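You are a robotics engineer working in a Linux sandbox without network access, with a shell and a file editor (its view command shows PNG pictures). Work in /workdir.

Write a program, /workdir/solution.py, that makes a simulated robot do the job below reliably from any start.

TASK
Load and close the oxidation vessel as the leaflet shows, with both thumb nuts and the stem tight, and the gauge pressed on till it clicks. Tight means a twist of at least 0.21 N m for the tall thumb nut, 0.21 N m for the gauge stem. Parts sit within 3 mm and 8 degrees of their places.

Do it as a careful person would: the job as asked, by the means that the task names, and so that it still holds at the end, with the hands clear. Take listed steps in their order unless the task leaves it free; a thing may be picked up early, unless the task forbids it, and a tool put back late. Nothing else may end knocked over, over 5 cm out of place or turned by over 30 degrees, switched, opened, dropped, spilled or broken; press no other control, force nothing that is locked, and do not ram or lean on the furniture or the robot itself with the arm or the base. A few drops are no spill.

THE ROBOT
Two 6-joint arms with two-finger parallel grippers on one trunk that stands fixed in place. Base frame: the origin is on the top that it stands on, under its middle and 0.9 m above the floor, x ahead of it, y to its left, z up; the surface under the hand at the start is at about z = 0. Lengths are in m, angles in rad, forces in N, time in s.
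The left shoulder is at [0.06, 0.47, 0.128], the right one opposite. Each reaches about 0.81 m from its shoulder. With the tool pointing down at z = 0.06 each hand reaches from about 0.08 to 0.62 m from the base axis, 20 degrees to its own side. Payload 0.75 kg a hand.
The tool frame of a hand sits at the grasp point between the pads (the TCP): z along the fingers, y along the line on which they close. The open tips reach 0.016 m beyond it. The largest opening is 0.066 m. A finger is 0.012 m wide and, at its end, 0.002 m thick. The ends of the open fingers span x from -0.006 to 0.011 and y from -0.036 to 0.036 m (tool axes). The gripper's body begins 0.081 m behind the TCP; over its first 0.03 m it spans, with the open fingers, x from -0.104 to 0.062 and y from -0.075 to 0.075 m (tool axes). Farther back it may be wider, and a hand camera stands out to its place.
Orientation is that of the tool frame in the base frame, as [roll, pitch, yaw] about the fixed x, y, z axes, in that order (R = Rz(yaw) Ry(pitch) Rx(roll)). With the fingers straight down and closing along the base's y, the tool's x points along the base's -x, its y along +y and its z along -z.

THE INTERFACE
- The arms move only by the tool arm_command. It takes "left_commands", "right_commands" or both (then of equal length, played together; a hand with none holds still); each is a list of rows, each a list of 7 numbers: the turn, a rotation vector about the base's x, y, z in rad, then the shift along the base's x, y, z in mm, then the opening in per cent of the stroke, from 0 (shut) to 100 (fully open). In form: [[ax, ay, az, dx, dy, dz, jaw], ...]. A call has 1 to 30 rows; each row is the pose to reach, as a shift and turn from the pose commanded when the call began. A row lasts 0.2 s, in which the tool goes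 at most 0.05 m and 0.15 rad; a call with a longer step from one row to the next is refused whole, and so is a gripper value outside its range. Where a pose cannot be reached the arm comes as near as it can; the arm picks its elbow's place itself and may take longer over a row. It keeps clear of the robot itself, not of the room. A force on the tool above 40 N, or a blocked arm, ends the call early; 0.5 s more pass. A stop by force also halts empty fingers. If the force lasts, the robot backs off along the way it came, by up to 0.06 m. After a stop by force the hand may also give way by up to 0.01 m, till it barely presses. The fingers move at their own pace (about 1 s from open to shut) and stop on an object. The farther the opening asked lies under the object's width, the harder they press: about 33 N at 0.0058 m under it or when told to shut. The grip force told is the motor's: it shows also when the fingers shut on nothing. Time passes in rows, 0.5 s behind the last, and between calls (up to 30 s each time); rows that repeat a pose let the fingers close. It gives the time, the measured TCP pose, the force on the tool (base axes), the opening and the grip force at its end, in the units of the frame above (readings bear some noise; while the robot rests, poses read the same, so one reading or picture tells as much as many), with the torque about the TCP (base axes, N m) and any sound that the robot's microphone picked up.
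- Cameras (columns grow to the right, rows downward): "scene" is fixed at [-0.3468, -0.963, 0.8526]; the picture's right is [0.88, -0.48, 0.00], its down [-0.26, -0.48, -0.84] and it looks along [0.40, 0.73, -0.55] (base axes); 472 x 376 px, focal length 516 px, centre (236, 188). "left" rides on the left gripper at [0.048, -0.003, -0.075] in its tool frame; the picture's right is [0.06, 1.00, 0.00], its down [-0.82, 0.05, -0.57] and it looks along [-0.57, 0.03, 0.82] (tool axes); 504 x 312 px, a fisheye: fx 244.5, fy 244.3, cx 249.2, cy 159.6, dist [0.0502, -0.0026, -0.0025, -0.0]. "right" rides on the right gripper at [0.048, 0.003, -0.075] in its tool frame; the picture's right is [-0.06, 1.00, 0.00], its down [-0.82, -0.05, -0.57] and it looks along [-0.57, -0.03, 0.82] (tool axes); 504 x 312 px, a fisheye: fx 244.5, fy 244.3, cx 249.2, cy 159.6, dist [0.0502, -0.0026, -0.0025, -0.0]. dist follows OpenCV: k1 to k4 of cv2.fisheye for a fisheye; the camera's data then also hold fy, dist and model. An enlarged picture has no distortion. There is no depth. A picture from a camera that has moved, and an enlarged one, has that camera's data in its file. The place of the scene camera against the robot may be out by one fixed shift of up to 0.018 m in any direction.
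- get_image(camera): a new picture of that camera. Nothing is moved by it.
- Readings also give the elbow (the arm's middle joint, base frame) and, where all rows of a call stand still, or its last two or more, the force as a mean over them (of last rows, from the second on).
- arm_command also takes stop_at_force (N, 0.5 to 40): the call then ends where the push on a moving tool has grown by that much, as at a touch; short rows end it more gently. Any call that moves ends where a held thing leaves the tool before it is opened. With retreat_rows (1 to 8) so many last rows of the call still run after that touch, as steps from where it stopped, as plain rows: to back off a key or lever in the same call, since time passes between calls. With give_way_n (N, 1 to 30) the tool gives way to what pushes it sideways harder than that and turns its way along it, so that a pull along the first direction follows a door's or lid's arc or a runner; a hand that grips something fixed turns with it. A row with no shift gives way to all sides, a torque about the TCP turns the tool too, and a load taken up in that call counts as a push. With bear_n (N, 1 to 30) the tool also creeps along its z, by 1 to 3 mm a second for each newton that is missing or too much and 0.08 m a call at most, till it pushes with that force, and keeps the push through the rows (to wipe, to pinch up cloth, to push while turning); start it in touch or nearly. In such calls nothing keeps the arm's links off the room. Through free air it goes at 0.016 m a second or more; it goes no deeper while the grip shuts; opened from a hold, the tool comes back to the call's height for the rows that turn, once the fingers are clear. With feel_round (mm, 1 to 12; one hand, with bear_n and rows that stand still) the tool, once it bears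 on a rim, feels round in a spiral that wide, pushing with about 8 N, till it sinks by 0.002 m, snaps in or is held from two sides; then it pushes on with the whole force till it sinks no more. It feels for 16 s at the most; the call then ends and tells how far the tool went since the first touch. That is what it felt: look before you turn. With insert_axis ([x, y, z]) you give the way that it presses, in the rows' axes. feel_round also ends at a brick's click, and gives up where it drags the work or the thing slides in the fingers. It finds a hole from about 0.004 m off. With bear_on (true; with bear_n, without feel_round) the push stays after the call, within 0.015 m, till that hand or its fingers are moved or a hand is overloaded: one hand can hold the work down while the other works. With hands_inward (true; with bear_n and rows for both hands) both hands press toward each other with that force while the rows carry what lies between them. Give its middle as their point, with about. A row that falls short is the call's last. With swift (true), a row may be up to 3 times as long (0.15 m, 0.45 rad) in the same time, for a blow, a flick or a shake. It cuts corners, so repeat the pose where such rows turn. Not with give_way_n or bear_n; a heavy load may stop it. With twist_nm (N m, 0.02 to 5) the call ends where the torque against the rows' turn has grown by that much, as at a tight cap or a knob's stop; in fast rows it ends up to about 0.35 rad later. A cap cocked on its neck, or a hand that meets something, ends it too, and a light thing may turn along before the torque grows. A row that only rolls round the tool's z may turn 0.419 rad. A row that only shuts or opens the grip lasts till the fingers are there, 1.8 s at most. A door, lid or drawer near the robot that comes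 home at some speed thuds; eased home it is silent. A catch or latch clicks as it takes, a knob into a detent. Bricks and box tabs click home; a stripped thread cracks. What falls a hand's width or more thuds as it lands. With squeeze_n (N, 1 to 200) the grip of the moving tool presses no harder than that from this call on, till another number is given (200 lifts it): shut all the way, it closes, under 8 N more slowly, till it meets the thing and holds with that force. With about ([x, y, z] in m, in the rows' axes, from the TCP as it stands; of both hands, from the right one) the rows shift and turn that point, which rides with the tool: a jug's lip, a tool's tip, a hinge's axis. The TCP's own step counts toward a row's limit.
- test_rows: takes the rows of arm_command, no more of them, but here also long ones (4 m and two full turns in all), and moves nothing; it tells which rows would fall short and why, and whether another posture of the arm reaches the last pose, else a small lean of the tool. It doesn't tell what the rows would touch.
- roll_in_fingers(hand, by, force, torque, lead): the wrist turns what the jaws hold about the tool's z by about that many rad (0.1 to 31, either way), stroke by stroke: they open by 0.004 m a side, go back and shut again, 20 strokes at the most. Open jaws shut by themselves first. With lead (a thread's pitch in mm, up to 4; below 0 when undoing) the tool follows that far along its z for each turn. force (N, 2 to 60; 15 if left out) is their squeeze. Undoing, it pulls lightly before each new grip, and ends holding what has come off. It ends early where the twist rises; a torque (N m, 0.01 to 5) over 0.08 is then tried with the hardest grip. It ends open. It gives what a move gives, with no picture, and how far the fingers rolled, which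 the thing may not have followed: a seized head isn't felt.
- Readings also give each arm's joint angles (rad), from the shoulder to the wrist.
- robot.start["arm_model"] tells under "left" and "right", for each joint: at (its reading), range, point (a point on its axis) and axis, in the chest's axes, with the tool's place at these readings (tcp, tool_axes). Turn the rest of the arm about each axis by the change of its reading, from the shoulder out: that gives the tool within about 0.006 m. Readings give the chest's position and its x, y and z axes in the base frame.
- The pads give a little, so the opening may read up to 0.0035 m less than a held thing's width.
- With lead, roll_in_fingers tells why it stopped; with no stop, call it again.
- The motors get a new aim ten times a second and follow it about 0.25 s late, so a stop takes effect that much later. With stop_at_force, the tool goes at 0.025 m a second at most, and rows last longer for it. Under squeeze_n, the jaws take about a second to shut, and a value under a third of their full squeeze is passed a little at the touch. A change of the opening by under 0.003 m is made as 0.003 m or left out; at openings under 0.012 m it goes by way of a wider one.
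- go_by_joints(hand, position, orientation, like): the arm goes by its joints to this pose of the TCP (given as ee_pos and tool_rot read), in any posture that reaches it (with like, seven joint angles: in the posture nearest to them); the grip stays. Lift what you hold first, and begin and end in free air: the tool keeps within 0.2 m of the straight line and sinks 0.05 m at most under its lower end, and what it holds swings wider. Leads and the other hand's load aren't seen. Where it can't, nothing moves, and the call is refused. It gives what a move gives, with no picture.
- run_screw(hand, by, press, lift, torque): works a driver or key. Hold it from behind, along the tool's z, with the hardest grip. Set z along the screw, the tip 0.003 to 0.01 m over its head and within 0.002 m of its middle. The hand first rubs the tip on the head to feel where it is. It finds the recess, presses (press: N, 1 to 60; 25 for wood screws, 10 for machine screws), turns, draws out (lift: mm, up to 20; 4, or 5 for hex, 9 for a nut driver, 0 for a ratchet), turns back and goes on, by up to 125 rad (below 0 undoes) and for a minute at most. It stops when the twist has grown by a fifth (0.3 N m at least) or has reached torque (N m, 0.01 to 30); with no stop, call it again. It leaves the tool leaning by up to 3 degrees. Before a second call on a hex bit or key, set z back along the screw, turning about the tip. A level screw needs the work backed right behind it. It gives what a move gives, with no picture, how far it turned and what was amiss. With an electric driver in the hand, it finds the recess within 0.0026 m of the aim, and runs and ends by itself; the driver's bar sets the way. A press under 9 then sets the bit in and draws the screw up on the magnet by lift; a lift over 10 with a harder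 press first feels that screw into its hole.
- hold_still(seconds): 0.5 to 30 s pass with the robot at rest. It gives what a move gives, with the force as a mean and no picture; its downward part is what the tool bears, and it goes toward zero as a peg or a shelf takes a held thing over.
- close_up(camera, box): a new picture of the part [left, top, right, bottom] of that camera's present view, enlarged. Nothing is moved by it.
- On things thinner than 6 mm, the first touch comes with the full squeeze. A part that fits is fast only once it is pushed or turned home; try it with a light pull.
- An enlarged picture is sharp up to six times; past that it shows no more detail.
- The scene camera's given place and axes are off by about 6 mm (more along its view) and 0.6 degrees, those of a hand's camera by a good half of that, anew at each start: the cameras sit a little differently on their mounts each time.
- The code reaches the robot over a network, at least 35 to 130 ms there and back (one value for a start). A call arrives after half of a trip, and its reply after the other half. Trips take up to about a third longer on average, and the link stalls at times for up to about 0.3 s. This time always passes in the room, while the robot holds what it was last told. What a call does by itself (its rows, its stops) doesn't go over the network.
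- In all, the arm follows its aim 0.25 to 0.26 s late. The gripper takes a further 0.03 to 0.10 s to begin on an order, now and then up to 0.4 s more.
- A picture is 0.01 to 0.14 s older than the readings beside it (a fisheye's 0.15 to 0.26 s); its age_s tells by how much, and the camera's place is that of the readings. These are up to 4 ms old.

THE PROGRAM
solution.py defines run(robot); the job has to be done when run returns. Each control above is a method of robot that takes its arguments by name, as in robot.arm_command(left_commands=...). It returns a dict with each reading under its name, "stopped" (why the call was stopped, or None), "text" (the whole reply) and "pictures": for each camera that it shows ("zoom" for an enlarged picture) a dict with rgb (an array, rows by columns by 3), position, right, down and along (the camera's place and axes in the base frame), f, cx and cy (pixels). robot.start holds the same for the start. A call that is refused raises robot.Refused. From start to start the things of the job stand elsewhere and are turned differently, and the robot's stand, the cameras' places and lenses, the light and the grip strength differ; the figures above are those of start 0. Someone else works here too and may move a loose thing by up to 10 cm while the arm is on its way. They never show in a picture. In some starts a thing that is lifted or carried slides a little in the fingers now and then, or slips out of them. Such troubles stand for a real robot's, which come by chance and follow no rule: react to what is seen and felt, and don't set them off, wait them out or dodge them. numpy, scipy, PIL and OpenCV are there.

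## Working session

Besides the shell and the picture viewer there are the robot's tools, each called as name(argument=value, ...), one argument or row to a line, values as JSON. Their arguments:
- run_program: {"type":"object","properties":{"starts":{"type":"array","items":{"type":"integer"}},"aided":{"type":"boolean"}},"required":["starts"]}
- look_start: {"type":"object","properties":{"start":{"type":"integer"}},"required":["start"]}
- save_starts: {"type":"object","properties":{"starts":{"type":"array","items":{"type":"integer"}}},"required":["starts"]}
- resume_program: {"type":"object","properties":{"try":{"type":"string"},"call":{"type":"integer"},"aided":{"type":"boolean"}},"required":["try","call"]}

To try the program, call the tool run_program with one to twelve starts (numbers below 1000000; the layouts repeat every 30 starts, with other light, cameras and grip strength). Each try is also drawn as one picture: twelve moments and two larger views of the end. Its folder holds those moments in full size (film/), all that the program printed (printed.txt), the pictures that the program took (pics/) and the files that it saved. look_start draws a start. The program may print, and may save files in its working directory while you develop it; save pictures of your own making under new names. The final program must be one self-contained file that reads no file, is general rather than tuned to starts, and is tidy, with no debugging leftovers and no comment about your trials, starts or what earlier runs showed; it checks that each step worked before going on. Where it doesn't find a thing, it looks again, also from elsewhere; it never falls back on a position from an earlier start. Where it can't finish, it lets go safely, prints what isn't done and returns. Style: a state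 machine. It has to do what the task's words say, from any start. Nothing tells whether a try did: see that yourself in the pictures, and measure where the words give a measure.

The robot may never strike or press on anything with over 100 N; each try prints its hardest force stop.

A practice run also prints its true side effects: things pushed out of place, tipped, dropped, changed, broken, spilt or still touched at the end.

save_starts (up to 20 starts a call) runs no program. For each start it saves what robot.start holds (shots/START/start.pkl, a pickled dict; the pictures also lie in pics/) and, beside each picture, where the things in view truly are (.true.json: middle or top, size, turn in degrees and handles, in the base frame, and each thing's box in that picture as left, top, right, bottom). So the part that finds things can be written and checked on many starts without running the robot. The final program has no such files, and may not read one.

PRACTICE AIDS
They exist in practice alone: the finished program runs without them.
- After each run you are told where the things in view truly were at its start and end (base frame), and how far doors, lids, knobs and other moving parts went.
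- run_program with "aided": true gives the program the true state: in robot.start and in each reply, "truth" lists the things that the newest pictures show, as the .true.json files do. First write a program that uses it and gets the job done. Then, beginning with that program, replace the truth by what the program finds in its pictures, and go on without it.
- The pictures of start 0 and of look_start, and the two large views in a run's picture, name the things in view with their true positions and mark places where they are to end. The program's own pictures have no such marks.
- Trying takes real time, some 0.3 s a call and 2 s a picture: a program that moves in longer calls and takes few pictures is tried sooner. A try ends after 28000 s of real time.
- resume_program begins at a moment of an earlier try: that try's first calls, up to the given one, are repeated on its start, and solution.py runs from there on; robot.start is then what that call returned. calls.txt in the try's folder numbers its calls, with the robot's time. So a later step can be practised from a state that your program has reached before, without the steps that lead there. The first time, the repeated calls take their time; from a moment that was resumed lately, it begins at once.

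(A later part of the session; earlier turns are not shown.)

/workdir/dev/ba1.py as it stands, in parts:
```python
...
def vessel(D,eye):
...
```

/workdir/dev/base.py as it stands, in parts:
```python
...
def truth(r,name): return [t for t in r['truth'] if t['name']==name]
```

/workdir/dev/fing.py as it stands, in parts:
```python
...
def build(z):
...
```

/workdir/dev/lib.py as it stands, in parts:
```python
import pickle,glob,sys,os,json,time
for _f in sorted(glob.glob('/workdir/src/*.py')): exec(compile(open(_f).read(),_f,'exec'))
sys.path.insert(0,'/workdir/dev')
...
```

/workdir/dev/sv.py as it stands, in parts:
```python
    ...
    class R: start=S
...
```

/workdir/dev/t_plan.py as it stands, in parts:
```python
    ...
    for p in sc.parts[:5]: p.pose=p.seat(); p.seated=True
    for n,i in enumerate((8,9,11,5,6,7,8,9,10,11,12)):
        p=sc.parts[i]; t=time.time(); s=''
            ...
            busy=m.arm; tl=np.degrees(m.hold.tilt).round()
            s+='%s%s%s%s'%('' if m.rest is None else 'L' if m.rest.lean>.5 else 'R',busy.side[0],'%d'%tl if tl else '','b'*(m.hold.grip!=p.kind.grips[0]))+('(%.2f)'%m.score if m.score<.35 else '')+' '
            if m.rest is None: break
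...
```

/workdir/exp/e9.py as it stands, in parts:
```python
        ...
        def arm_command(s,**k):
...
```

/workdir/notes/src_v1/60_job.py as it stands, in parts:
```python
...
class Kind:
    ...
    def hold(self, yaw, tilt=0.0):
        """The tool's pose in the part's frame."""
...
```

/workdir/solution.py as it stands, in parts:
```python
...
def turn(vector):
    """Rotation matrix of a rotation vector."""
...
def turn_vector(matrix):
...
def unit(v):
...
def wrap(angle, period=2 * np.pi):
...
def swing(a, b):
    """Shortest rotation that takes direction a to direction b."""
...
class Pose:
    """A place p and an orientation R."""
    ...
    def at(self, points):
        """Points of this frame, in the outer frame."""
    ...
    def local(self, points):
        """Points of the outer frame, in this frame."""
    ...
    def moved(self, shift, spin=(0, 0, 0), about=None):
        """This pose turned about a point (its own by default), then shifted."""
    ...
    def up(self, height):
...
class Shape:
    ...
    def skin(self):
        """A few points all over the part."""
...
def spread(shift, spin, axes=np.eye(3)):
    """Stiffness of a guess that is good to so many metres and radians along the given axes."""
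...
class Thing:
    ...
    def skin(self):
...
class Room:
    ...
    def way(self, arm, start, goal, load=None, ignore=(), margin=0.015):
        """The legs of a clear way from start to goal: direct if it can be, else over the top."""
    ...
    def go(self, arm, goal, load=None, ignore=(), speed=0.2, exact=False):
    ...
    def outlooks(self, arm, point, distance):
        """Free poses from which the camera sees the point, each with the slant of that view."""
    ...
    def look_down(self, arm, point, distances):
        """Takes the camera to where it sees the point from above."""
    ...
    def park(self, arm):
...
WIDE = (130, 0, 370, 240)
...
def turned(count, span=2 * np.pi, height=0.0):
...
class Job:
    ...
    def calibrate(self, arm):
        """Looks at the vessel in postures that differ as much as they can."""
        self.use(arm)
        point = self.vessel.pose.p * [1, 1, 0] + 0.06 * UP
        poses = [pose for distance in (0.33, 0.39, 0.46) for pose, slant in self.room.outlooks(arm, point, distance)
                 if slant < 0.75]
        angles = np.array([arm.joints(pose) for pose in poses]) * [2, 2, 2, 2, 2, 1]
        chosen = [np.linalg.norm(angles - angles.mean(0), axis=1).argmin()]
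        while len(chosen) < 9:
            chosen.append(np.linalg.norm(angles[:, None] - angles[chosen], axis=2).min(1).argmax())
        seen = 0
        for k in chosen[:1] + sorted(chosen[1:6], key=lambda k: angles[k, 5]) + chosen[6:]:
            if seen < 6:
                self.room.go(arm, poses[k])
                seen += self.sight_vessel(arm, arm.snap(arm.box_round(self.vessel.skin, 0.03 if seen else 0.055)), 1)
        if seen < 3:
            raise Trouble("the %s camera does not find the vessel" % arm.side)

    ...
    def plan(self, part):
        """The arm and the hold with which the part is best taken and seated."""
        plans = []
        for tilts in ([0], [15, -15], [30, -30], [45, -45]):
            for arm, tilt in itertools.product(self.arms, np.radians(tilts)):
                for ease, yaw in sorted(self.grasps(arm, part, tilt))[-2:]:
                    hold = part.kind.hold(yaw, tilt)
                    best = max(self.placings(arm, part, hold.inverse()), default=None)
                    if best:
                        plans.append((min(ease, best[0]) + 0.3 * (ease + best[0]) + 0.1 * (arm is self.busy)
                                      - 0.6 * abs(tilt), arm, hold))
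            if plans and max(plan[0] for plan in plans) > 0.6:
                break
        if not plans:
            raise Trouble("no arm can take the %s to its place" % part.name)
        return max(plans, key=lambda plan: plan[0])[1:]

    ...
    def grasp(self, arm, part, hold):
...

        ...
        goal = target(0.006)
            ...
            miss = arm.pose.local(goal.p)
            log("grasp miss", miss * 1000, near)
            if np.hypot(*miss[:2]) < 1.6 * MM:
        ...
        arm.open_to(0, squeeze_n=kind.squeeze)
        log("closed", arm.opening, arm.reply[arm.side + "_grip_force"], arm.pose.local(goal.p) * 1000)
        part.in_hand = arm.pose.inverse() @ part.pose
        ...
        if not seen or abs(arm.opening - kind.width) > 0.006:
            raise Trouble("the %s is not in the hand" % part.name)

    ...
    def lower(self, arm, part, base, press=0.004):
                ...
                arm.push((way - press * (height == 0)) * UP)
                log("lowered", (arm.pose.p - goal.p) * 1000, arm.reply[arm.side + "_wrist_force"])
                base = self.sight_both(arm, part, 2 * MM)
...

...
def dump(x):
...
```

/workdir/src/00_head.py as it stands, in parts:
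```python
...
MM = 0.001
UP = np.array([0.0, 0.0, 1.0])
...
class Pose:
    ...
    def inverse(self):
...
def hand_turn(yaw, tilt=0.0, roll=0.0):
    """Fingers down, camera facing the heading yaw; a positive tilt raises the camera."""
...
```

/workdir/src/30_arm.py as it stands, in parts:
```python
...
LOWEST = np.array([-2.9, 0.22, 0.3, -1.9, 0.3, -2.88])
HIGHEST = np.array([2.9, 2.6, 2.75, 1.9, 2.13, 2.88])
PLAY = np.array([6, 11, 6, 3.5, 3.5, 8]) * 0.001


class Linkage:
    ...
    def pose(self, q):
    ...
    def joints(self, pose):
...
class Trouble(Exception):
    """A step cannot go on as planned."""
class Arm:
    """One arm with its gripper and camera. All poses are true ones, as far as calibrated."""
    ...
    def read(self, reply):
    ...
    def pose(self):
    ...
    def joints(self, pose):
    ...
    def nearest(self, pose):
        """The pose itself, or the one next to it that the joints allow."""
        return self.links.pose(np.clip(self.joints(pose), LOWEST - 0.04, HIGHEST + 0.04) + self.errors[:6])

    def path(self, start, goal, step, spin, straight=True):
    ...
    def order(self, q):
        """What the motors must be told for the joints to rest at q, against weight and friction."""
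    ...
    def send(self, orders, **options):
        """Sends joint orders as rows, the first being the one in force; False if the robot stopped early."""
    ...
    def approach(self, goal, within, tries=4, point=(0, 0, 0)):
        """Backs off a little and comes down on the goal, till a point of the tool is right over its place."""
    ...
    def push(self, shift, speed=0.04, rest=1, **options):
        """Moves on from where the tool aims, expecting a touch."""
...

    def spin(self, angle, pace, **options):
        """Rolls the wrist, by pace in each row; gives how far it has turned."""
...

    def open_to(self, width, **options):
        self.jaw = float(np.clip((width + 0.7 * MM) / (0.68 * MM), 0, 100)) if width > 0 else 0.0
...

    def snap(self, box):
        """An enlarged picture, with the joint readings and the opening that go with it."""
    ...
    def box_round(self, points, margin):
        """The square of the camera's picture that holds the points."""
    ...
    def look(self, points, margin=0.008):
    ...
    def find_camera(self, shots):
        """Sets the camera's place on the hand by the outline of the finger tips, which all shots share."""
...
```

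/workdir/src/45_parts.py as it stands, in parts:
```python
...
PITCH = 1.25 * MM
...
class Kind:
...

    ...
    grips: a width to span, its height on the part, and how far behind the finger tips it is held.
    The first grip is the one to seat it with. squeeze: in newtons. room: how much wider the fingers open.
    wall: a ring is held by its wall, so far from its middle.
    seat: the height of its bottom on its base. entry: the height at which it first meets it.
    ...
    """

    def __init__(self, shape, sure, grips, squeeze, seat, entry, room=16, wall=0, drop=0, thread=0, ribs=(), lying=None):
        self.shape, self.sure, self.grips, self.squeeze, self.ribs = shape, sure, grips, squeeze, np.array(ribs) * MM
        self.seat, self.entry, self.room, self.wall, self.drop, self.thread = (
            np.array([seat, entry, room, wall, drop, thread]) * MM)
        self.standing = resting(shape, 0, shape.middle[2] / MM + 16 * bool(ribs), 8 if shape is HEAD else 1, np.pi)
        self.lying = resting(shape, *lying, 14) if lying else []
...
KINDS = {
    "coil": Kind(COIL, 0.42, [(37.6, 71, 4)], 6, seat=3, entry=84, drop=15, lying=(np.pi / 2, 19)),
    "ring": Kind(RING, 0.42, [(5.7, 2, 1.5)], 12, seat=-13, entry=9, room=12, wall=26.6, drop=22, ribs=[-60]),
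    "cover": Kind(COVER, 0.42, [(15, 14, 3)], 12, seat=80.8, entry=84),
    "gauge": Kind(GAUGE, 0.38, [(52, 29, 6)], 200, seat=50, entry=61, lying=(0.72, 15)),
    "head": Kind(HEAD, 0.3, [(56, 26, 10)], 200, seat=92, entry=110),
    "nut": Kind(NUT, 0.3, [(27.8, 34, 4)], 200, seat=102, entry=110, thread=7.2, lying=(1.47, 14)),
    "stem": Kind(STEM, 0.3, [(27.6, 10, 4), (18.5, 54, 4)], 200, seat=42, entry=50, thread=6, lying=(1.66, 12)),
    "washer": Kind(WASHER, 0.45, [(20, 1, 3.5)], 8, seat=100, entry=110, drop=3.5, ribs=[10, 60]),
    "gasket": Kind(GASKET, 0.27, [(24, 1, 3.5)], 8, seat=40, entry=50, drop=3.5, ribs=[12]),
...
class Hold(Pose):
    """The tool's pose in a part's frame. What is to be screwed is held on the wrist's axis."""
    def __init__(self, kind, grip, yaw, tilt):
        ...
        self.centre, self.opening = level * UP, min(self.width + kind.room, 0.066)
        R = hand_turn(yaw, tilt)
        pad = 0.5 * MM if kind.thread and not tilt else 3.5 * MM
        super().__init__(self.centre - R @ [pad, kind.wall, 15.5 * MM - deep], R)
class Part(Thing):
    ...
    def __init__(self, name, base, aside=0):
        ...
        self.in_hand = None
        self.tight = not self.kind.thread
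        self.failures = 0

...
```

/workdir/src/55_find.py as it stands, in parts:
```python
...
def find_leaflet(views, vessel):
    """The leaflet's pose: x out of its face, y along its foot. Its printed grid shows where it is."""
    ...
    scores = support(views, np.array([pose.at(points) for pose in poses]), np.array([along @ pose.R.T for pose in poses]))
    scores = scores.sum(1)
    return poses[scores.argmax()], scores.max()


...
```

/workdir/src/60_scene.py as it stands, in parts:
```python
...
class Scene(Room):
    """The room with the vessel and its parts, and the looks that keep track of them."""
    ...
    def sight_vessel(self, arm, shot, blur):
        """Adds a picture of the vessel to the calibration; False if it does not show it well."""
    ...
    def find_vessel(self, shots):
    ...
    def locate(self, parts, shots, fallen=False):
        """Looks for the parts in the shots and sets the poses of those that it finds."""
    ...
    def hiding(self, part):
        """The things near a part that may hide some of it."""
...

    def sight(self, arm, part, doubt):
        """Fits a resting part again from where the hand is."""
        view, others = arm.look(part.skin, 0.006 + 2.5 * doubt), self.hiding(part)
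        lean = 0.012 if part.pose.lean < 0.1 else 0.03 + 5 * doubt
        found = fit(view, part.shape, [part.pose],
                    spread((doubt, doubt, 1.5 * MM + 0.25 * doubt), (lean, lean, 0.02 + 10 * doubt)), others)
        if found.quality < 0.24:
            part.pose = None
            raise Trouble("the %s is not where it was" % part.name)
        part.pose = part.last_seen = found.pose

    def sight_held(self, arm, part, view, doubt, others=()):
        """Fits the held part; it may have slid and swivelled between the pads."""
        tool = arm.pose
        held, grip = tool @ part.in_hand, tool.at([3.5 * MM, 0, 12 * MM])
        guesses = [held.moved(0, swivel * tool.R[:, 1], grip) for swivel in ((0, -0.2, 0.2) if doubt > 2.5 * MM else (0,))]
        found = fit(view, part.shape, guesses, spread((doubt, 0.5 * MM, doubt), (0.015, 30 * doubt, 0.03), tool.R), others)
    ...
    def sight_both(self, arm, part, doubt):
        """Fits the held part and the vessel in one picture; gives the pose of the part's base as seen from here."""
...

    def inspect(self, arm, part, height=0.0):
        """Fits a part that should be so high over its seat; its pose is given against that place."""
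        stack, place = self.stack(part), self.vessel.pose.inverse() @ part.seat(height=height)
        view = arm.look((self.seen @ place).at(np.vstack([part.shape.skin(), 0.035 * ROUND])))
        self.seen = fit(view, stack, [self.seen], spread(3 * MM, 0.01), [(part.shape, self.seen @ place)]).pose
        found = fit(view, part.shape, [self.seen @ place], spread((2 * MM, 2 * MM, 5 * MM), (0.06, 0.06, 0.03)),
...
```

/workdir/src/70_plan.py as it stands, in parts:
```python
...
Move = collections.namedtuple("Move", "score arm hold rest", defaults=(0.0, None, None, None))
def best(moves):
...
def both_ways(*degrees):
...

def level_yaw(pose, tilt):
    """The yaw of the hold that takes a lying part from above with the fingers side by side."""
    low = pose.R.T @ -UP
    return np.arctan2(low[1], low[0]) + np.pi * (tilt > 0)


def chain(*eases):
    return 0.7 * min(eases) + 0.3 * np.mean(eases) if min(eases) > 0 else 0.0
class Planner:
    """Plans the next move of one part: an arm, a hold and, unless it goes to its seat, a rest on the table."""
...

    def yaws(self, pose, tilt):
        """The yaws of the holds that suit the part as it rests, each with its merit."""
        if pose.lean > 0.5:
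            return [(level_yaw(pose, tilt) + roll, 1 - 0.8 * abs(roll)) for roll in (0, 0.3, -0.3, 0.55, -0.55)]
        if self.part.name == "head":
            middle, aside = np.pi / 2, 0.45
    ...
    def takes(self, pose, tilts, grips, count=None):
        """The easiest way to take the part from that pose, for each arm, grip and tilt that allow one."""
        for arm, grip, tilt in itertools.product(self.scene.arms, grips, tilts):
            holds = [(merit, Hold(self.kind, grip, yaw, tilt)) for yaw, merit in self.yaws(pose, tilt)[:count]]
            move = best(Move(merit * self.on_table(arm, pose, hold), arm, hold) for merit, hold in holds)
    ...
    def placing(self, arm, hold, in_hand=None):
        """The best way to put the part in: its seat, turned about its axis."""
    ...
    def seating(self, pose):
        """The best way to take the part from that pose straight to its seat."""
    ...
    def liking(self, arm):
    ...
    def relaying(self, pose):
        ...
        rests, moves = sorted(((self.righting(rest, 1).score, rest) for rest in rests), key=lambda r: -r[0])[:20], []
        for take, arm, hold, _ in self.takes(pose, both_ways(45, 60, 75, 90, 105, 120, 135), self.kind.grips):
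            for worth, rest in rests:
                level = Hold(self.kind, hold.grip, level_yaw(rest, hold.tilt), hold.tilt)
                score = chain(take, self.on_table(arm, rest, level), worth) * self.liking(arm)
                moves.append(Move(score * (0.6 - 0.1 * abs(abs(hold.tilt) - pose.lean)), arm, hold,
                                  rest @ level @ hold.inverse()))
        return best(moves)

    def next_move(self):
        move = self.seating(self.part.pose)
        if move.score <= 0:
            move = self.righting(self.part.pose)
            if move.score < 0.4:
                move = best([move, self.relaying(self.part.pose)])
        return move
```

```bash
cd /workdir; python3 - <<'EOF'
f='src/45_parts.py'; s=open(f).read()
s=s.replace('''    The first grip is the one to seat it with. squeeze: in newtons. room: how much wider the fingers open.
''','''    The first grip is the one to seat it with. ends: a grip along its axis, for when it lies in a tight place.
    squeeze: in newtons. room: how much wider the fingers open.
''')
s=s.replace('''    def __init__(self, shape, sure, grips, squeeze, seat, entry, room=16, wall=0, drop=0, thread=0, ribs=(), lying=None):
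        self.shape, self.sure, self.grips, self.squeeze, self.ribs = shape, sure, grips, squeeze, np.array(ribs) * MM
''','''    def __init__(self, shape, sure, grips, squeeze, seat, entry,
                 ends=(), room=16, wall=0, drop=0, thread=0, ribs=(), lying=None):
        self.shape, self.sure, self.grips, self.ends, self.squeeze = shape, sure, grips, ends, squeeze
        self.ribs = np.array(ribs) * MM
''')
s=s.replace('''200, seat=102, entry=110, thread=7.2, lying=(1.47, 14)),''','''200, seat=102, entry=110, thread=7.2,
                ends=[(40, 20, 3)], lying=(1.47, 14)),''')
s=s.replace('''200, seat=42, entry=50, thread=6, lying=(1.66, 12)),''','''200, seat=42, entry=50, thread=6,
                 ends=[(16, 8, -7)], lying=(1.66, 12)),''')
s=s.replace('''        R = hand_turn(yaw, tilt)
''','''        R = hand_turn(yaw, 0, tilt) if grip in kind.ends else hand_turn(yaw, tilt)
''')
open(f,'w').write(s)
f='src/70_plan.py'; s=open(f).read()
s=s.replace('''def level_yaw(pose, tilt):
    """The yaw of the hold that takes a lying part from above with the fingers side by side."""
    low = pose.R.T @ -UP
    return np.arctan2(low[1], low[0]) + np.pi * (tilt > 0)


''','')
s=s.replace('''    def yaws(self, pose, tilt):
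        """The yaws of the holds that suit the part as it rests, each with its merit."""
        if pose.lean > 0.5:
            return [(level_yaw(pose, tilt) + roll, 1 - 0.8 * abs(roll)) for roll in (0, 0.3, -0.3, 0.55, -0.55)]
''','''    def yaws(self, pose, grip, tilt):
        """The yaws of the holds that suit the part as it rests, each with its merit; the plainest comes first."""
        if pose.lean > 0.5:
            low, fingers = pose.R.T @ -UP, Hold(self.kind, grip, 0, tilt).axis
            level = np.arctan2(low[1], low[0]) - np.arctan2(fingers[1], fingers[0])
            return [(level + roll, 1 - 0.8 * abs(roll)) for roll in (0, 0.3, -0.3, 0.55, -0.55)]
''')
s=s.replace("self.yaws(pose, tilt)[:count]","self.yaws(pose, grip, tilt)[:count]")
s=s.replace('''        for take, arm, hold, _ in self.takes(pose, both_ways(45, 60, 75, 90, 105, 120, 135), self.kind.grips):
            for worth, rest in rests:
                level = Hold(self.kind, hold.grip, level_yaw(rest, hold.tilt), hold.tilt)
''','''        for take, arm, hold, _ in [*self.takes(pose, both_ways(45, 60, 75, 90, 105, 120, 135), self.kind.grips),
                                   *self.takes(pose, both_ways(90), self.kind.ends)]:
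            for worth, rest in rests:
                level = Hold(self.kind, hold.grip, self.yaws(rest, hold.grip, hold.tilt)[0][0], hold.tilt)
''')
s=s.replace('''                moves.append(Move(score * (0.6 - 0.1 * abs(abs(hold.tilt) - pose.lean)), arm, hold,
                                  rest @ level @ hold.inverse()))''','''                score *= 0.6 - 0.1 * abs(abs(hold.tilt) - pose.lean) - 0.1 * (hold.grip in self.kind.ends)
                moves.append(Move(score, arm, hold, rest @ level @ hold.inverse()))''')
open(f,'w').write(s)
f='dev/t_plan.py'; s=open(f).read()
s=s.replace("enumerate((8,9,11,5,6,7,8,9,10,11,12))","enumerate((5,6,7,8,9,10,11,12),3)").replace("'b'*(m.hold.grip!=p.kind.grips[0])","('e' if m.hold.grip in p.kind.ends else 'b'*(m.hold.grip!=p.kind.grips[0]))")
open(f,'w').write(s)
EOF
export OMP_NUM_THREADS=1 OPENBLAS_NUM_THREADS=1; (python3 dev/t_plan.py 0 2 > /tmp/p0.txt 2>&1 & python3 dev/t_plan.py 1 2 > /tmp/p1.txt 2>&1; wait); cat /tmp/p0.txt /tmp/p1.txt | sort -n | sed 's/he:.*wa:[^n]*nu/nu/'
```

```text
0 41s nu:Lr-105 Rl44 l nu:Lr120(0.15) Rr-44 r ga:r st:Lr105 Rr52b r ga:r15 
1 33s nu:Rr36 r nu:Lr90e Rr44 r ga:r st:Lr-105 Rr52b r ga:r 
2 27s nu:Rl44 l nu:Rr-60 r ga:r st:Lr105 Rr-52b l ga:r15 
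3 16s nu:Rr-60 l nu:Lr90 Rr-44 r ga:r st:Rr-70b r ga:r-15 
4 23s nu:Rr-52 l nu:Rl44 r ga:r st:Lr-105b Rr52b r ga:r-15 
5 24s nu:Rr-52 l nu:Rl-60 r ga:r st:Lr-90e Rr52b r ga:r15 
6 28s nu:Lr-90 Rl44 l nu:Rr-60 r ga:r st:Ll105(0.25) Rr52b r ga:r15 
7 32s nu:Ll-120(0.30) Rl-44 l nu:Ll105 Rl44 l ga:l-15 st:Ll105 Rl52b l ga:r-30 
8 16s nu:Lr105(0.28) Rl-44 l nu:Rl-52 r ga:r st:Rr-70b r ga:r-30 
9 11s nu:Rr-52 l nu:Rr-36 r ga:r st:Rl44b l ga:r 
10 25s nu:Rr-44 l nu:Lr-90 Rr-44 r ga:r st:Lr-90 Rr52b r ga:r15 
11 19s nu:Rr-36 l nu:Rr52 r ga:r st:Lr105 Rr52b r ga:r-30 
12 25s nu:Ll90 Rl44 l nu:Lr-90 Rr44 r ga:r st:Rl-70b l ga:r-15 
13 30s nu:Ll-90e Rl44 l nu:Rr-60 r ga:r-15 st:Ll75(0.24) Rl-52b l ga:r30 
14 41s nu:Lr-90(0.31) Rl36 l nu:Lr-135 Rr-52 r ga:r st:Lr120 Rr52b r ga:r15 
15 33s nu:Rr44 l nu:Ll75 Rl44 l ga:r-30 st:Lr-90b Rr52b l ga:l15 
16 30s nu:Rl-52 l nu:Lr-90e(0.34) Rr-44 r ga:r st:Lr105 Rr52b r ga:r 
17 40s nu:Lr90 Rl-60 l nu:Rr-36 r ga:r st:Lr120 Rr-52b l ga:r-30 
18 20s nu:Rr36 l nu:Ll90 Rl-44 l ga:l st:Rl52b l ga:r45 
19 30s nu:Ll-90 Rl-44 l nu:Rl-60 l ga:l st:Ll-90b Rl52b l ga:l 
20 15s nu:Rr-44 l nu:Rr-44 r ga:r st:Rr52b r ga:r-15 
21 38s nu:Lr-105 Rl44 l nu:Rr-44 r ga:r st:Lr-120 Rr52b r ga:r-15 
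22 37s nu:Rr-52 l nu:Lr-105 Rr-44 r ga:r-15 st:Ll90e(0.13) Rl-60b l ga:r30 
23 39s nu:Ll-90 Rl-44 l nu:Rl-44 l ga:l st:Lr90b Rl-70b l ga:r-30 
24 23s nu:Rr-60 l nu:Rr-52 r ga:r st:Lr90 Rr52b r ga:r-15 
25 25s nu:Rr-44 l nu:Rr-52 r ga:r st:Lr90e(0.31) Rr52b l ga:r-15 
26 33s nu:Ll60(0.24) Rl-44 l nu:Rr-52 r ga:r st:Lr-90b Rr52b r ga:r-15 
27 17s nu:Ll105 Rl-44 l nu:Rl-52 l ga:l st:Rl-70b l ga:r-30 
28 22s nu:Rr-60 l nu:Rr36 r ga:r st:Ll-90 Rl52b l ga:r15 
29 27s nu:Ll75 Rl-44 l nu:Rl52 l ga:r-30 st:Lr90 Rr52b l ga:r-30 
```

```bash
cd /workdir; python3 - <<'EOF'
f='src/30_arm.py'; s=open(f).read()
s=s.replace('''        """The pose itself, or the one next to it that the joints allow."""
        return self.links.pose(np.clip(self.joints(pose), LOWEST - 0.04, HIGHEST + 0.04) + self.errors[:6])
''','''        """The pose itself, or one next to it that the joints allow. Where it is too far, the hand leans."""
        hinge = unit(np.cross(pose.p - self.links.shoulder, UP))
        for lean in np.arange(0, 0.9, 0.03):
            q = self.joints(pose.moved(0, lean * hinge))
            if q[2] > LOWEST[2] and q[4] < HIGHEST[4]:
                break
        return self.links.pose(np.clip(q, LOWEST - 0.04, HIGHEST + 0.04) + self.errors[:6])
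''')
a=s.index('    def spin(self'); b=s.index('    def open_to')
s=s[:a]+'''    def back_off(self, distance, way=None):
        """Draws the hand back along its fingers, or along the given way."""
        tool = self.pose
        self.aim = self.q
        self.move(self.nearest(tool.moved(distance * (-tool.axis if way is None else way))), 0.08, rest=1)

    def spin(self, angle, **options):
        """Rolls the wrist; gives how far it has turned."""
        start, axis = self.q[5], self.links.pose(self.order(self.aim)).axis
        rows = [[*(axis * part).tolist(), 0, 0, 0, self.jaw] for part in np.linspace(0, angle, 2 + int(abs(angle) / 0.4))]
        self.read(self.robot.arm_command(**{self.side + "_commands": rows[1:] + rows[-1:]}, **options))
        self.aim, self.slack[5] = np.r_[self.aim[:5], self.q[5]], np.sign(angle)
        return self.q[5] - start

    def bear(self, force, rows, **options):
        """Presses straight down with a force; gives the sounds that were heard."""
        self.send([self.aim] * (1 + rows), bear_n=force, insert_axis=[0, 0, -1], **options)
        self.aim = self.q
        return self.reply["text"]

    def twist(self, angle, torque):
        """Turns what is between the fingers, stroke by stroke; True once the torque is reached."""
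        self.read(self.robot.roll_in_fingers(hand=self.side, by=angle, lead=PITCH / MM, torque=torque))
        self.aim, self.jaw = self.q, min(100.0, self.opening / (0.66 * MM))
        return "torque asked for" in (self.reply["stopped"] or "")

'''+s[b:]
open(f,'w').write(s)
f='src/45_parts.py'; s=open(f).read()
s=s.replace('''        self.tight = not self.kind.thread
''','''        self.turns_left = self.kind.thread / PITCH
        self.twists_left = 1 if self.kind.thread else 0
''')
open(f,'w').write(s)
EOF
cat > src/80_job.py <<'EOF'
# --------------------------------------------------------------------- job

SURVEY = {"left": [(0.28, 0.14), (0.08, 0.17), (0.16, 0.38), (0.33, 0.42), (0.5, 0.38), (0.46, 0.15)],
          "right": [(0.48, -0.29), (0.3, -0.3), (0.12, -0.29), (0.08, -0.06), (0.28, -0.04), (0.46, -0.06)]}
STROKE = 2.6
TORQUE = 0.3
MOST_FAILURES = 7


class Job:
    """The state machine. Each state is a method that returns the next state; any trouble leads to recover."""

    def __init__(self, robot):
        self.refused = robot.Refused
        self.arms = [Arm(robot, side) for side in SURVEY]
        self.scene = Scene(self.arms)
        self.arm = self.part = self.move = self.shots = self.base = None
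        self.state = self.survey

    def run(self):
        while self.state:
            try:
                self.state = self.state()
            except (Trouble, self.refused) as trouble:
                print("%s: %s" % (self.state.__name__, trouble))
                self.state = {self.recover: self.give_up, self.give_up: self.report,
                              self.clear_hands: self.report}.get(self.state, self.recover)

    # ---- helpers

    def use(self, arm):
        """Makes this the working arm and takes the other one out of the way."""
        for other in self.arms:
            if other is not arm and self.arm in (None, other):
                self.scene.park(other)
        self.arm = arm

    def sweep(self):
        """Pictures of the whole table from above."""
        shots = []
        for arm in self.arms:
            self.use(arm)
            for x, y in SURVEY[arm.side]:
                self.scene.look_down(arm, np.array([x, y, 0]), (0.42, 0.48, 0.55))
                shots.append((arm, arm.snap(WIDE)))
        return shots

    def holding(self):
        return 0.6 * self.move.hold.width - MM < self.arm.opening < self.move.hold.width + 5 * MM

    @property
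    def held(self):
        return self.arm.pose @ self.part.in_hand

    @property
    def load(self):
        return self.part.in_hand.at(self.part.shape.skin())

    def look_at_held(self, doubt):
        if not self.holding():
            raise Trouble("the %s is not in the hand" % self.part.name)
        self.scene.sight_held(self.arm, self.part, self.arm.look(self.arm.pose.at(self.load)), doubt)

    def miss(self, height, doubt):
        """Looks how far the held part is from a place so high over its seat."""
        if not self.holding():
            raise Trouble("the %s is not in the hand" % self.part.name)
        self.base = self.scene.sight_both(self.arm, self.part, doubt)
        return self.part.seat(self.base, height).p - self.held.p

    def let_go(self, pose):
        """Opens the fingers and draws them clear of the part, which stays at that pose."""
        arm, part = self.arm, self.part
        tool = arm.pose
        tall = max((tool.at(TIP) - (tool @ self.move.hold.inverse()).at(part.shape.skin())) @ tool.axis)
        arm.open_to(self.move.hold.opening, squeeze_n=200)
        part.in_hand, part.pose, part.last_seen, part.rib_heading = None, pose, pose, None
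        arm.back_off(max(tall, 0) + 0.025)
        arm.open_to(0.066)

    # ---- getting to know the table

    def survey(self):
        self.shots = self.sweep()
        for arm in self.arms:
            arm.find_camera([shot for its, shot in self.shots if its is arm])
        self.scene.find_vessel(self.shots)
        return self.calibrate

    def calibrate(self):
        """Each arm looks at the vessel in postures that differ as much as they can."""
        scene = self.scene
        for arm in self.arms[::-1]:
            self.use(arm)
            point = scene.vessel.pose.p * [1, 1, 0] + 0.06 * UP
            poses = [pose for distance in (0.33, 0.39, 0.46) for pose, slant in scene.outlooks(arm, point, distance)
                     if slant < 0.75]
            angles = np.array([arm.joints(pose) for pose in poses]) * [2, 2, 2, 2, 2, 1]
            chosen, seen = [np.linalg.norm(angles - angles.mean(0), axis=1).argmin()], 0
            while len(chosen) < 9:
                chosen.append(np.linalg.norm(angles[:, None] - angles[chosen], axis=2).min(1).argmax())
            for k in chosen[:1] + sorted(chosen[1:6], key=lambda k: angles[k, 5]) + chosen[6:]:
                if seen < 6:
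                    scene.go(arm, poses[k])
                    box = arm.box_round(scene.vessel.skin, 0.03 if seen else 0.055)
                    seen += scene.sight_vessel(arm, arm.snap(box), 1)
            if seen < 3:
                raise Trouble("the %s camera does not find the vessel" % arm.side)
        return self.take_stock

    def take_stock(self):
        scene = self.scene
        scene.leaflet = find_leaflet([arm.view(shot) for arm, shot in self.shots], scene.vessel.pose)
        scene.locate(scene.parts, self.shots)
        self.shots = None
        return self.choose

    # ---- one part after the other

    def choose(self):
        """Picks the next step of the leaflet. Both nuts are run down before either is tightened."""
        waiting = [part for part in self.scene.parts if not part.seated][:1]
        loose = [part for part in self.scene.parts[::-1] if part.seated and part.twists_left]
        if loose and not any(part.name == "nut" for part in waiting):
            self.part = max(loose, key=lambda part: part.twists_left)
        elif waiting:
            self.part = waiting[0]
        else:
            return self.clear_hands
        return self.plan if self.part.pose else self.find

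    def find(self):
        """Looks for a part that is not where it was: near its last place first, then all over the table."""
        scene, part, shots = self.scene, self.part, []
        for shift in ((0, 0), (0.1, 0.05), (-0.1, -0.05), (0.05, -0.12), (-0.05, 0.12)) if part.last_seen else ():
            point = np.r_[part.last_seen.p[:2] + shift, 0]
            self.use(min(self.arms, key=lambda arm: np.linalg.norm(arm.links.shoulder - point) - 0.12 * (arm is self.arm)))
            scene.look_down(self.arm, point, (0.36, 0.42, 0.5))
            shots.append((self.arm, self.arm.snap(WIDE)))
            scene.locate([part], shots, fallen=True)
            if part.pose:
                return self.plan
        scene.locate([part], shots + self.sweep(), fallen=True)
        if not part.pose:
            raise Trouble("the %s is not to be seen" % part.name)
        return self.plan

    def plan(self):
        self.move = Planner(self.scene, self.part, self.arm).next_move()
        if self.move.score <= 0:
            name, self.part.pose = self.part.name, self.part.pose if self.part.seated else None
            raise Trouble("no arm can take the %s to its place" % name)
        self.use(self.move.arm)
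        return self.reach

    def reach(self):
        """Brings the open fingers round the part, looking again at each stage."""
        arm, part, hold, scene = self.arm, self.part, self.move.hold, self.scene
        planned = part.pose
        tool = planned @ hold
        near = 0.006 + max((tool.at(TIP) - part.skin) @ tool.axis)

        def goal(doubt):
            seen = scene.sight(arm, part, doubt)
            if part.name == "head" or seen.lean > 0.5:
                return seen @ hold
            return Pose(seen.at(hold.centre) - tool.R @ hold.local(hold.centre), tool.R)

        arm.open_to(hold.opening)
        scene.go(arm, arm.nearest(tool.moved(-(near + 0.035) * tool.axis)), exact=True)
        place = goal(0.01)
        if np.linalg.norm(place.p - tool.p) > 0.025 or np.linalg.norm(place.R - tool.R) > 0.5:
            return self.plan
        for _ in range(3):
            arm.approach(place.moved(-near * place.axis), 1.1 * MM, 3)
            place = goal(2.5 * MM)
            miss = arm.pose.local(place.p)
            log("grasp miss", miss * 1000, near)
            if np.hypot(*miss[:2]) < 1.6 * MM:
                break
        arm.aim = arm.q
        arm.move(arm.pose.moved((miss[2] - 0.5 * MM) * arm.pose.axis), 0.05, rest=1)
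        miss = arm.pose.local(goal(1.5 * MM).p)
        log("grasp miss", miss * 1000)
        if miss[2] > 1.5 * MM:
            arm.move(arm.pose.moved(miss[2] * place.axis))
        return self.tighten if part.seated else self.lift

    def lift(self):
        arm, part, hold = self.arm, self.part, self.move.hold
        arm.open_to(0, squeeze_n=part.kind.squeeze)
        log("closed", arm.opening, arm.reply[arm.side + "_grip_force"])
        if not self.holding():
            raise Trouble("the fingers have missed the %s" % part.name)
        part.in_hand = arm.pose.inverse() @ part.pose
        part.in_hand.p[1] += part.kind.wall - part.in_hand.at(hold.centre)[1]
        part.pose = None
        arm.back_off(0.04, UP)
        self.look_at_held(2 * MM)
        log("held", arm.opening, part.in_hand.at(hold.centre) * 1000, np.degrees(turn_vector(part.in_hand.R @ hold.R)))
        return self.set_down if self.move.rest else self.carry

    def set_down(self):
        """Stands or lays the part on the table, so that it can be taken anew in a better hold."""
        arm, part, rest = self.arm, self.part, self.move.rest
        self.scene.go(arm, rest.up(0.025) @ part.in_hand.inverse(), self.load, speed=0.15, exact=True)
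        for doubt in (3 * MM, 1 * MM):
            self.look_at_held(doubt)
            level = swing(self.held.axis, rest.axis)
            log("setting", self.held.p, np.degrees(np.linalg.norm(turn_vector(level))))
            if np.linalg.norm(turn_vector(level)) < (0.1 if rest.lean > 0.5 else 0.02):
                break
            arm.approach(Pose(rest.p + 0.014 * UP, level @ self.held.R) @ part.in_hand.inverse(), 4 * MM)
        arm.push(-(arm.pose.at(self.load)[:, 2].min() + 0.007) * UP)
        log("set", self.held.p, np.degrees(self.held.lean))
        self.let_go(Pose([*self.held.p[:2], rest.p[2]], rest.R))
        return self.choose

    def carry(self):
        arm, part, kind = self.arm, self.part, self.part.kind
        seat = Planner(self.scene, part, arm).placing(arm, self.move.hold, part.in_hand).rest
        if seat is None:
            raise Trouble("the %s cannot be seated as it is held" % part.name)
        over = seat.up(kind.entry - kind.seat + 0.012)
        over.p[2] = max(over.p[2], 0.13 * (part.name in ("ring", "head")))
        self.scene.go(arm, over @ part.in_hand.inverse(), self.load, speed=0.15, exact=True)
        self.scene.seen = self.scene.vessel.pose
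        return self.align

    def align(self):
        """Brings the part right over its entry, by what the camera sees of both."""
        arm, part = self.arm, self.part
        height = part.kind.entry - part.kind.seat + 0.004
        for k in range(6):
            miss, held = self.miss(height, 1.5 * MM if k else 4.5 * MM), self.held
            seat = part.seat(self.base, height)
            R = swing(held.axis, UP) @ held.R
            if part.name == "head":
                R = turn(UP * wrap(seat.yaw - Pose(R=R).yaw, np.pi)) @ R
            askew = turn_vector(R @ held.R.T) * [1, 1, 2.5]
            log("miss", miss * 1000, np.degrees(askew))
            if k == 5 or k and (np.linalg.norm(miss * [1, 1, 0.1]) < (0.5 + 0.1 * k) * MM
                                and np.linalg.norm(askew) < 0.02 + 0.005 * k):
                return self.insert
            arm.approach(Pose(seat.p, R) @ part.in_hand.inverse(), 0.55 * MM if k else 0.9 * MM, 4, part.in_hand.p)

    def insert(self):
        """Lowers the part, first just into its entry and then all the way."""
        arm, part, kind = self.arm, self.part, self.part.kind
        lowest, pressed = kind.drop + kind.thread, 0 if kind.drop else 0.004
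        above = self.held.p[2] - part.seat(self.base).p[2]
        arm.aim = arm.q
        for height in [kind.entry - kind.seat - 0.009] * (kind.entry - kind.seat > lowest + 0.016) + [lowest]:
            if part.name == "gauge":
                height = kind.entry - kind.seat - 0.004
            arm.push(-(above - height + pressed * (height == lowest)) * UP)
            miss = self.miss(0, 2 * MM)
            above = -miss[2]
            log("lowered", -miss * 1000, "wanted", height * 1000, np.degrees(self.held.lean), arm.reply[arm.side + "_wrist_force"])
            if above > height + 0.0045:
                raise Trouble("the %s does not go in" % part.name)
        return self.screw if kind.thread else self.press if part.name == "gauge" else self.release

    def screw(self):
        """Runs a nut or the stem down its thread with a light grip, till it is nearly home."""
        arm, part, hold = self.arm, self.part, self.move.hold
        part.in_hand, part.pose = None, part.seat(height=part.kind.thread)
        level = arm.pose.p[2] - part.kind.thread
        while True:
            angle = min(STROKE - arm.q[5], 2 * np.pi * (part.turns_left - 0.2))
            part.turns_left -= arm.spin(angle, twist_nm=0.15) / (2 * np.pi)
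            log("stroke", part.turns_left, arm.pose.p * 1000, arm.opening, arm.reply[arm.side + "_moment"], arm.reply[arm.side + "_wrist_force"])
            if arm.reply["stopped"] or part.turns_left < 0.25:
                break
            arm.open_to(hold.width + 0.009)
            arm.spin(-STROKE - arm.q[5])
            sink = level + part.turns_left * PITCH - arm.pose.p[2]
            if abs(sink) > 1.5 * MM:
                arm.aim = arm.q
                arm.move(arm.pose.up(sink))
            arm.open_to(0, squeeze_n=12)
            if not self.holding():
                raise Trouble("the %s has not taken its thread" % part.name)
        if any(other.name == part.name and not other.seated for other in self.scene.parts if other is not part):
            return self.release
        return self.tighten

    def tighten(self):
        arm, part = self.arm, self.part
        arm.open_to(self.move.hold.width + 0.009, squeeze_n=200)
        arm.spin(-1.2 - arm.q[5])
        for _ in range(6):
            tight = arm.twist(2 * np.pi, TORQUE)
            log("twist", arm.reply["stopped"], arm.reply.get("fingers rolled"), arm.reply.get("strokes"), arm.pose.p * 1000, arm.q)
            if tight:
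                part.twists_left -= 1
                return self.release
            if arm.reply["stopped"]:
                break
        raise Trouble("the %s does not come tight" % part.name)

    def press(self):
        """Presses the gauge on till it clicks."""
        for force in (15, 30):
            heard = self.arm.bear(force, 12)
            log("PRESS", force, heard[-1500:], self.miss(0, 2 * MM) * 1000)
            if "click" in heard:
                break
        return self.release

    def release(self):
        self.let_go(self.part.seat())
        return self.check

    def check(self):
        """Looks whether the part sits where it belongs."""
        part = self.part
        found = self.scene.inspect(self.arm, part)
        if found.quality < 0.15:
            part.pose, part.seated = None, False
            raise Trouble("the %s is not on its seat" % part.name)
        part.seated = True
        return self.choose

    # ---- endings

    def recover(self):
        """Gets the hand out of trouble and starts the step again, unless it has failed too often."""
        arm, part = self.arm, self.part
        if part is None:
            return self.give_up
        part.failures += 1
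        if part.failures > MOST_FAILURES:
            return self.give_up
        if part.in_hand and self.holding():
            arm.back_off(0.03, UP)
            return self.set_down if self.move.rest else self.carry
        if part.in_hand:
            part.last_seen, part.in_hand = self.held, None
        if arm.jaw < 100:
            arm.open_to(self.move.hold.opening, squeeze_n=200)
        if arm.pose.p[2] < 0.25:
            arm.back_off(0.05)
        arm.open_to(0.066)
        return self.choose

    def give_up(self):
        return self.clear_hands

    def clear_hands(self):
        for arm in self.arms:
            self.scene.park(arm)
        return self.report

    def report(self):
        undone = [part.name for part in self.scene.parts if not part.seated or part.twists_left]
        print("Not done: " + ", ".join(undone) if undone else "The vessel is loaded and closed.")


def run(robot):
    Job(robot).run()
EOF
python3 - <<'EOF'
import os; os.chdir('/workdir')
f='src/30_arm.py'; s=open(f).read()
s=s.replace('''PLAY = np.array([6, 11, 6, 3.5, 3.5, 8]) * 0.001
''','''PLAY = np.array([6, 11, 6, 3.5, 3.5, 8]) * 0.001
TIP = np.array([0, 0, 15.5]) * MM
''')
open(f,'w').write(s)
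f='src/55_find.py'; s=open(f).read()
s=s.replace('''    scores = scores.sum(1)
    return poses[scores.argmax()], scores.max()
''','''    log("leaflet", scores.sum(1).max())
    return poses[scores.sum(1).argmax()]
''')
open(f,'w').write(s)
f='src/60_scene.py'; s=open(f).read()
a=s.index('    def sight(self'); b=s.index('    def sight_held')
s=s[:a]+'''    def sight(self, arm, part, doubt):
        """Fits a resting part again; gives its pose as seen from where the hand is."""
        if part.seated:
            place = self.vessel.pose.inverse() @ part.pose
            return (lambda found: self.seen @ place @ found.pose)(self.inspect(arm, part, doubt))
        view, others = arm.look(part.skin, 0.006 + 2.5 * doubt), self.hiding(part)
        lean = 0.012 if part.pose.lean < 0.1 else 0.03 + 5 * doubt
        found = fit(view, part.shape, [part.pose],
                    spread((doubt, doubt, 1.5 * MM + 0.25 * doubt), (lean, lean, 0.02 + 10 * doubt)), others)
        if found.quality < 0.24:
            part.pose = None
            raise Trouble("the %s is not where it was" % part.name)
        part.pose = part.last_seen = found.pose
        return found.pose

'''+s[b:]
s=s.replace('''            place = self.vessel.pose.inverse() @ part.pose
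            return (lambda found: self.seen @ place @ found.pose)(self.inspect(arm, part, doubt))
''','''            self.inspect(arm, part, min(doubt, 4 * MM))
            return self.seen @ self.vessel.pose.inverse() @ part.pose
''')
s=s.replace('''    def inspect(self, arm, part, height=0.0):
        """Fits a part that should be so high over its seat; its pose is given against that place."""
        stack, place = self.stack(part), self.vessel.pose.inverse() @ part.seat(height=height)
''','''    def inspect(self, arm, part, doubt=3 * MM):
        """Fits the vessel, and a part that should be on its seat; the part's pose is given against that seat."""
        stack, place = self.stack(part), self.vessel.pose.inverse() @ part.seat()
''').replace("spread(3 * MM, 0.01), [(part.shape, self.seen @ place)])","spread(doubt, 0.01), [(part.shape, self.seen @ place)])")
open(f,'w').write(s)
f='src/70_plan.py'; s=open(f).read()
s=s.replace('''    def next_move(self):
        move = self.seating(self.part.pose)
''','''    def next_move(self):
        if self.part.seated:
            self.scene.seen = self.scene.vessel.pose
            moves = [self.placing(arm, Hold(self.kind, self.kind.grips[0], 0, 0)) for arm in self.scene.arms]
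            _, arm, hold, seat = move = best(Move(move.score * self.liking(move.arm), *move[1:]) for move in moves)
            return move if seat is None else Move(move.score, arm, Hold(self.kind, hold.grip, seat.yaw - self.part.pose.yaw, 0))
        move = self.seating(self.part.pose)
''')
open(f,'w').write(s)
EOF
cat > exp/hooks.py <<'EOF'
import pickle,base64,time,os,io,traceback
np.set_printoptions(precision=2,suppress=True,linewidth=200)
DEV=dict(n=0,calls=0,log=open('log.txt','w'),robot=None,clock=0,job=None)
def log(*a): print('[%d %.0f]'%(DEV['calls'],DEV['clock']),*[round(x,4) if isinstance(x,float) else x for x in a],file=DEV['log'],flush=True)
class Spy:
    def __init__(s,robot): s.robot=robot; s.start=robot.start; s.Refused=robot.Refused; s.truth={}; s.latest={}; s.keys=set(robot.start); s.note(robot.start)
    def note(s,r):
        seen={}
        for t in r.get('truth',[]): seen.setdefault(t['name'],[]).append(t)
        s.truth.update(seen); s.latest=seen; DEV['clock']=r.get('clock',DEV['clock'])
    def __getattr__(s,name):
        def call(**k):
            try: r=getattr(s.robot,name)(**k)
            except s.Refused as e: DEV['calls']+=1; log('REFUSED',name,e); raise
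            DEV['calls']+=1; s.note(r)
            if r.get('stopped'): log('STOP',name,r['stopped'])
            for key,val in r.items():
                if key not in s.keys and 'mean force' not in key and key not in('fingers rolled','strokes','stopped','text','truth'): log('NOTE',name,key,val)
            return r
        return call
NAMES={'liner':'glass liner','coil':'copper coil','cover':'white liner cover','spring':'hold-down spring','ring':'black seal ring','head':'steel vessel head','washer':'steel washer','nut':'tall thumb nut','gasket':'copper gasket','stem':'gauge stem','gauge':'pressure gauge'}
def tz(name): return [(t['centre'],t['tilt'],t['foot_top_z'][0],t['yaw']) for t in DEV['robot'].latest.get(NAMES[name],[])]
def shape_name(shape): return next((k for k,v in globals().items() if v is shape),'mix')
_fit=fit
def fit(view,shape,guesses,stiffness,others=(),tries=4):
    f=_fit(view,shape,guesses,stiffness,others,tries)
    if tries>2:
        DEV['n']+=1; nm='f%03d_%s'%(DEV['n'],shape_name(shape)); os.makedirs('fits',exist_ok=True)
        g=min(guesses,key=lambda g:np.linalg.norm(turn_vector(f.pose.R@g.R.T)))
        log(' ',nm,'q %.2f n %d'%(f.quality,f.count),'p',np.round(f.pose.p*1000,1),'d',np.round((f.pose.at(shape.middle)-g.at(shape.middle))*1000,1),'lean %.1f'%np.degrees(f.pose.lean))
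        P=lambda p:(p.p,p.R)
        pickle.dump(dict(png=cv2.imencode('.jpg',view.rgb,[1,95])[1],f=view.f,centre=view.centre,free=np.packbits(view.free),camera=P(view.camera),shape=shape_name(shape),bodies=shape.bodies,guesses=[P(g) for g in guesses],stiffness=stiffness,others=[(o.bodies,P(p)) for o,p in others],pose=P(f.pose),quality=f.quality,truth=DEV['robot'].latest,state=DEV['job'].state.__name__),open('fits/%s.pkl'%nm,'wb'))
    return f
def shared(): return {**{k:v for k,v in globals().items() if isinstance(v,Shape) or isinstance(v,type) and v.__module__==Pose.__module__},**{'K'+k:v for k,v in KINDS.items()},'robot':DEV['robot'],'refused':DEV['robot'].Refused}
def dumps(job):
    ids={id(v):k for k,v in shared().items()}
    class P(pickle.Pickler):
        def persistent_id(s,o):
            if id(o) in ids: return ids[id(o)]
            if isinstance(o,dict) and 'rgb' in o: return ('pic',{**o,'rgb':cv2.imencode('.jpg',o['rgb'],[1,93])[1]})
        def reducer_override(s,o): return (tuple,((),)) if False else NotImplemented
    for a in job.arms: a.reply={k:v for k,v in a.reply.items() if k not in('pictures','truth')}
    b=io.BytesIO(); P(b).dump((DEV['calls'],job)); return b.getvalue()
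def loads(blob):
    S=shared()
    class U(pickle.Unpickler):
        def persistent_load(s,k): return S[k] if isinstance(k,str) else {**k[1],'rgb':cv2.imdecode(k[1]['rgb'],1)}
    return U(io.BytesIO(blob)).load()
_follow=Arm.follow
def follow(self,poses,*a,**k):
    q0=self.q; ok=_follow(self,poses,*a,**k); g=poses[-1]; e=turn_vector(self.pose.R@g.R.T)
    if np.linalg.norm(e)>.05: log('      big miss',self.side,((self.pose.p-g.p)*1000).round(1),np.degrees(e).round(1),'q0',q0.round(2),'q',self.q.round(2),'dq',((self.q-self.joints(g))*1000).round())
    return ok
Arm.follow=follow
def watch(name):
    state=getattr(Job,name)
    @functools.wraps(state)
    def watched(self):
        os.makedirs('cp',exist_ok=True); p=self.part; tag='%04d_%s_%s'%(DEV['calls'],name,p.name if p else '')
        if name not in('choose','release'): open('cp/%s.pkl'%tag,'wb').write(dumps(self))
        if name!='choose': log('STATE',name,p and p.name,self.arm and self.arm.side)
        if DEV.get('until') and DEV['until'](self,name): return None
        try: nxt=state(self)
        except Trouble as e: log('TROUBLE',name,e,p and tz(p.name)); raise
        if name=='plan': m=self.move; log('PLAN %.2f'%m.score,m.arm.side,m.hold.grip,'tilt %.0f'%np.degrees(m.hold.tilt),m.arm.joints(p.pose@m.hold),m.rest and (m.rest.p*1000,np.degrees(m.rest.lean).round()))
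        if name in('check','reach','find','insert'): log('TRUTH',name,p.name,tz(p.name))
        return nxt
    setattr(Job,name,watched)
for _n in 'survey calibrate take_stock choose find plan reach lift set_down carry align insert screw tighten press release check recover give_up clear_hands report'.split(): watch(_n)
def run(robot):
    r=DEV['robot']=Spy(robot)
    if robot.start['clock']>.01 and 'STATES' in globals(): DEV['calls'],job=loads(base64.b64decode(STATES[-1]))
    else: job=Job(r)
    DEV['job']=job
    if 'prepare' in globals(): prepare(job)
    try: job.run()
    except Exception: log('CRASH',traceback.format_exc()); print(traceback.format_exc()[-600:])
    if 'afterwards' in globals(): afterwards(job)
EOF
cat > dev/build.py <<'EOF'
import sys,glob,base64,re
# usage: build.py [--final] [extra files...]  -> solution.py = src/*.py + extras
parts=[open(f).read().strip('\n') for f in sorted(glob.glob('/workdir/src/*.py'))]
if '--final' in sys.argv: parts=[re.sub(r'(?m)^ *log\(.*\n','',p+'\n').strip('\n') for p in parts]
for f in sys.argv[1:]:
    if f!='--final': parts.append('STATES=[%r]'%base64.b64encode(open(f,'rb').read()) if f.endswith('.pkl') else open(f).read().strip('\n'))
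open('/workdir/solution.py','w').write('\n\n\n'.join(parts)+'\n')
compile(open('/workdir/solution.py').read(),'solution.py','exec')
EOF
python3 dev/build.py exp/hooks.py; python3 -m pyflakes solution.py 2>&1 | head; wc -l solution.py
```

```text
python3.13: No module named pyflakes
1829 solution.py
```

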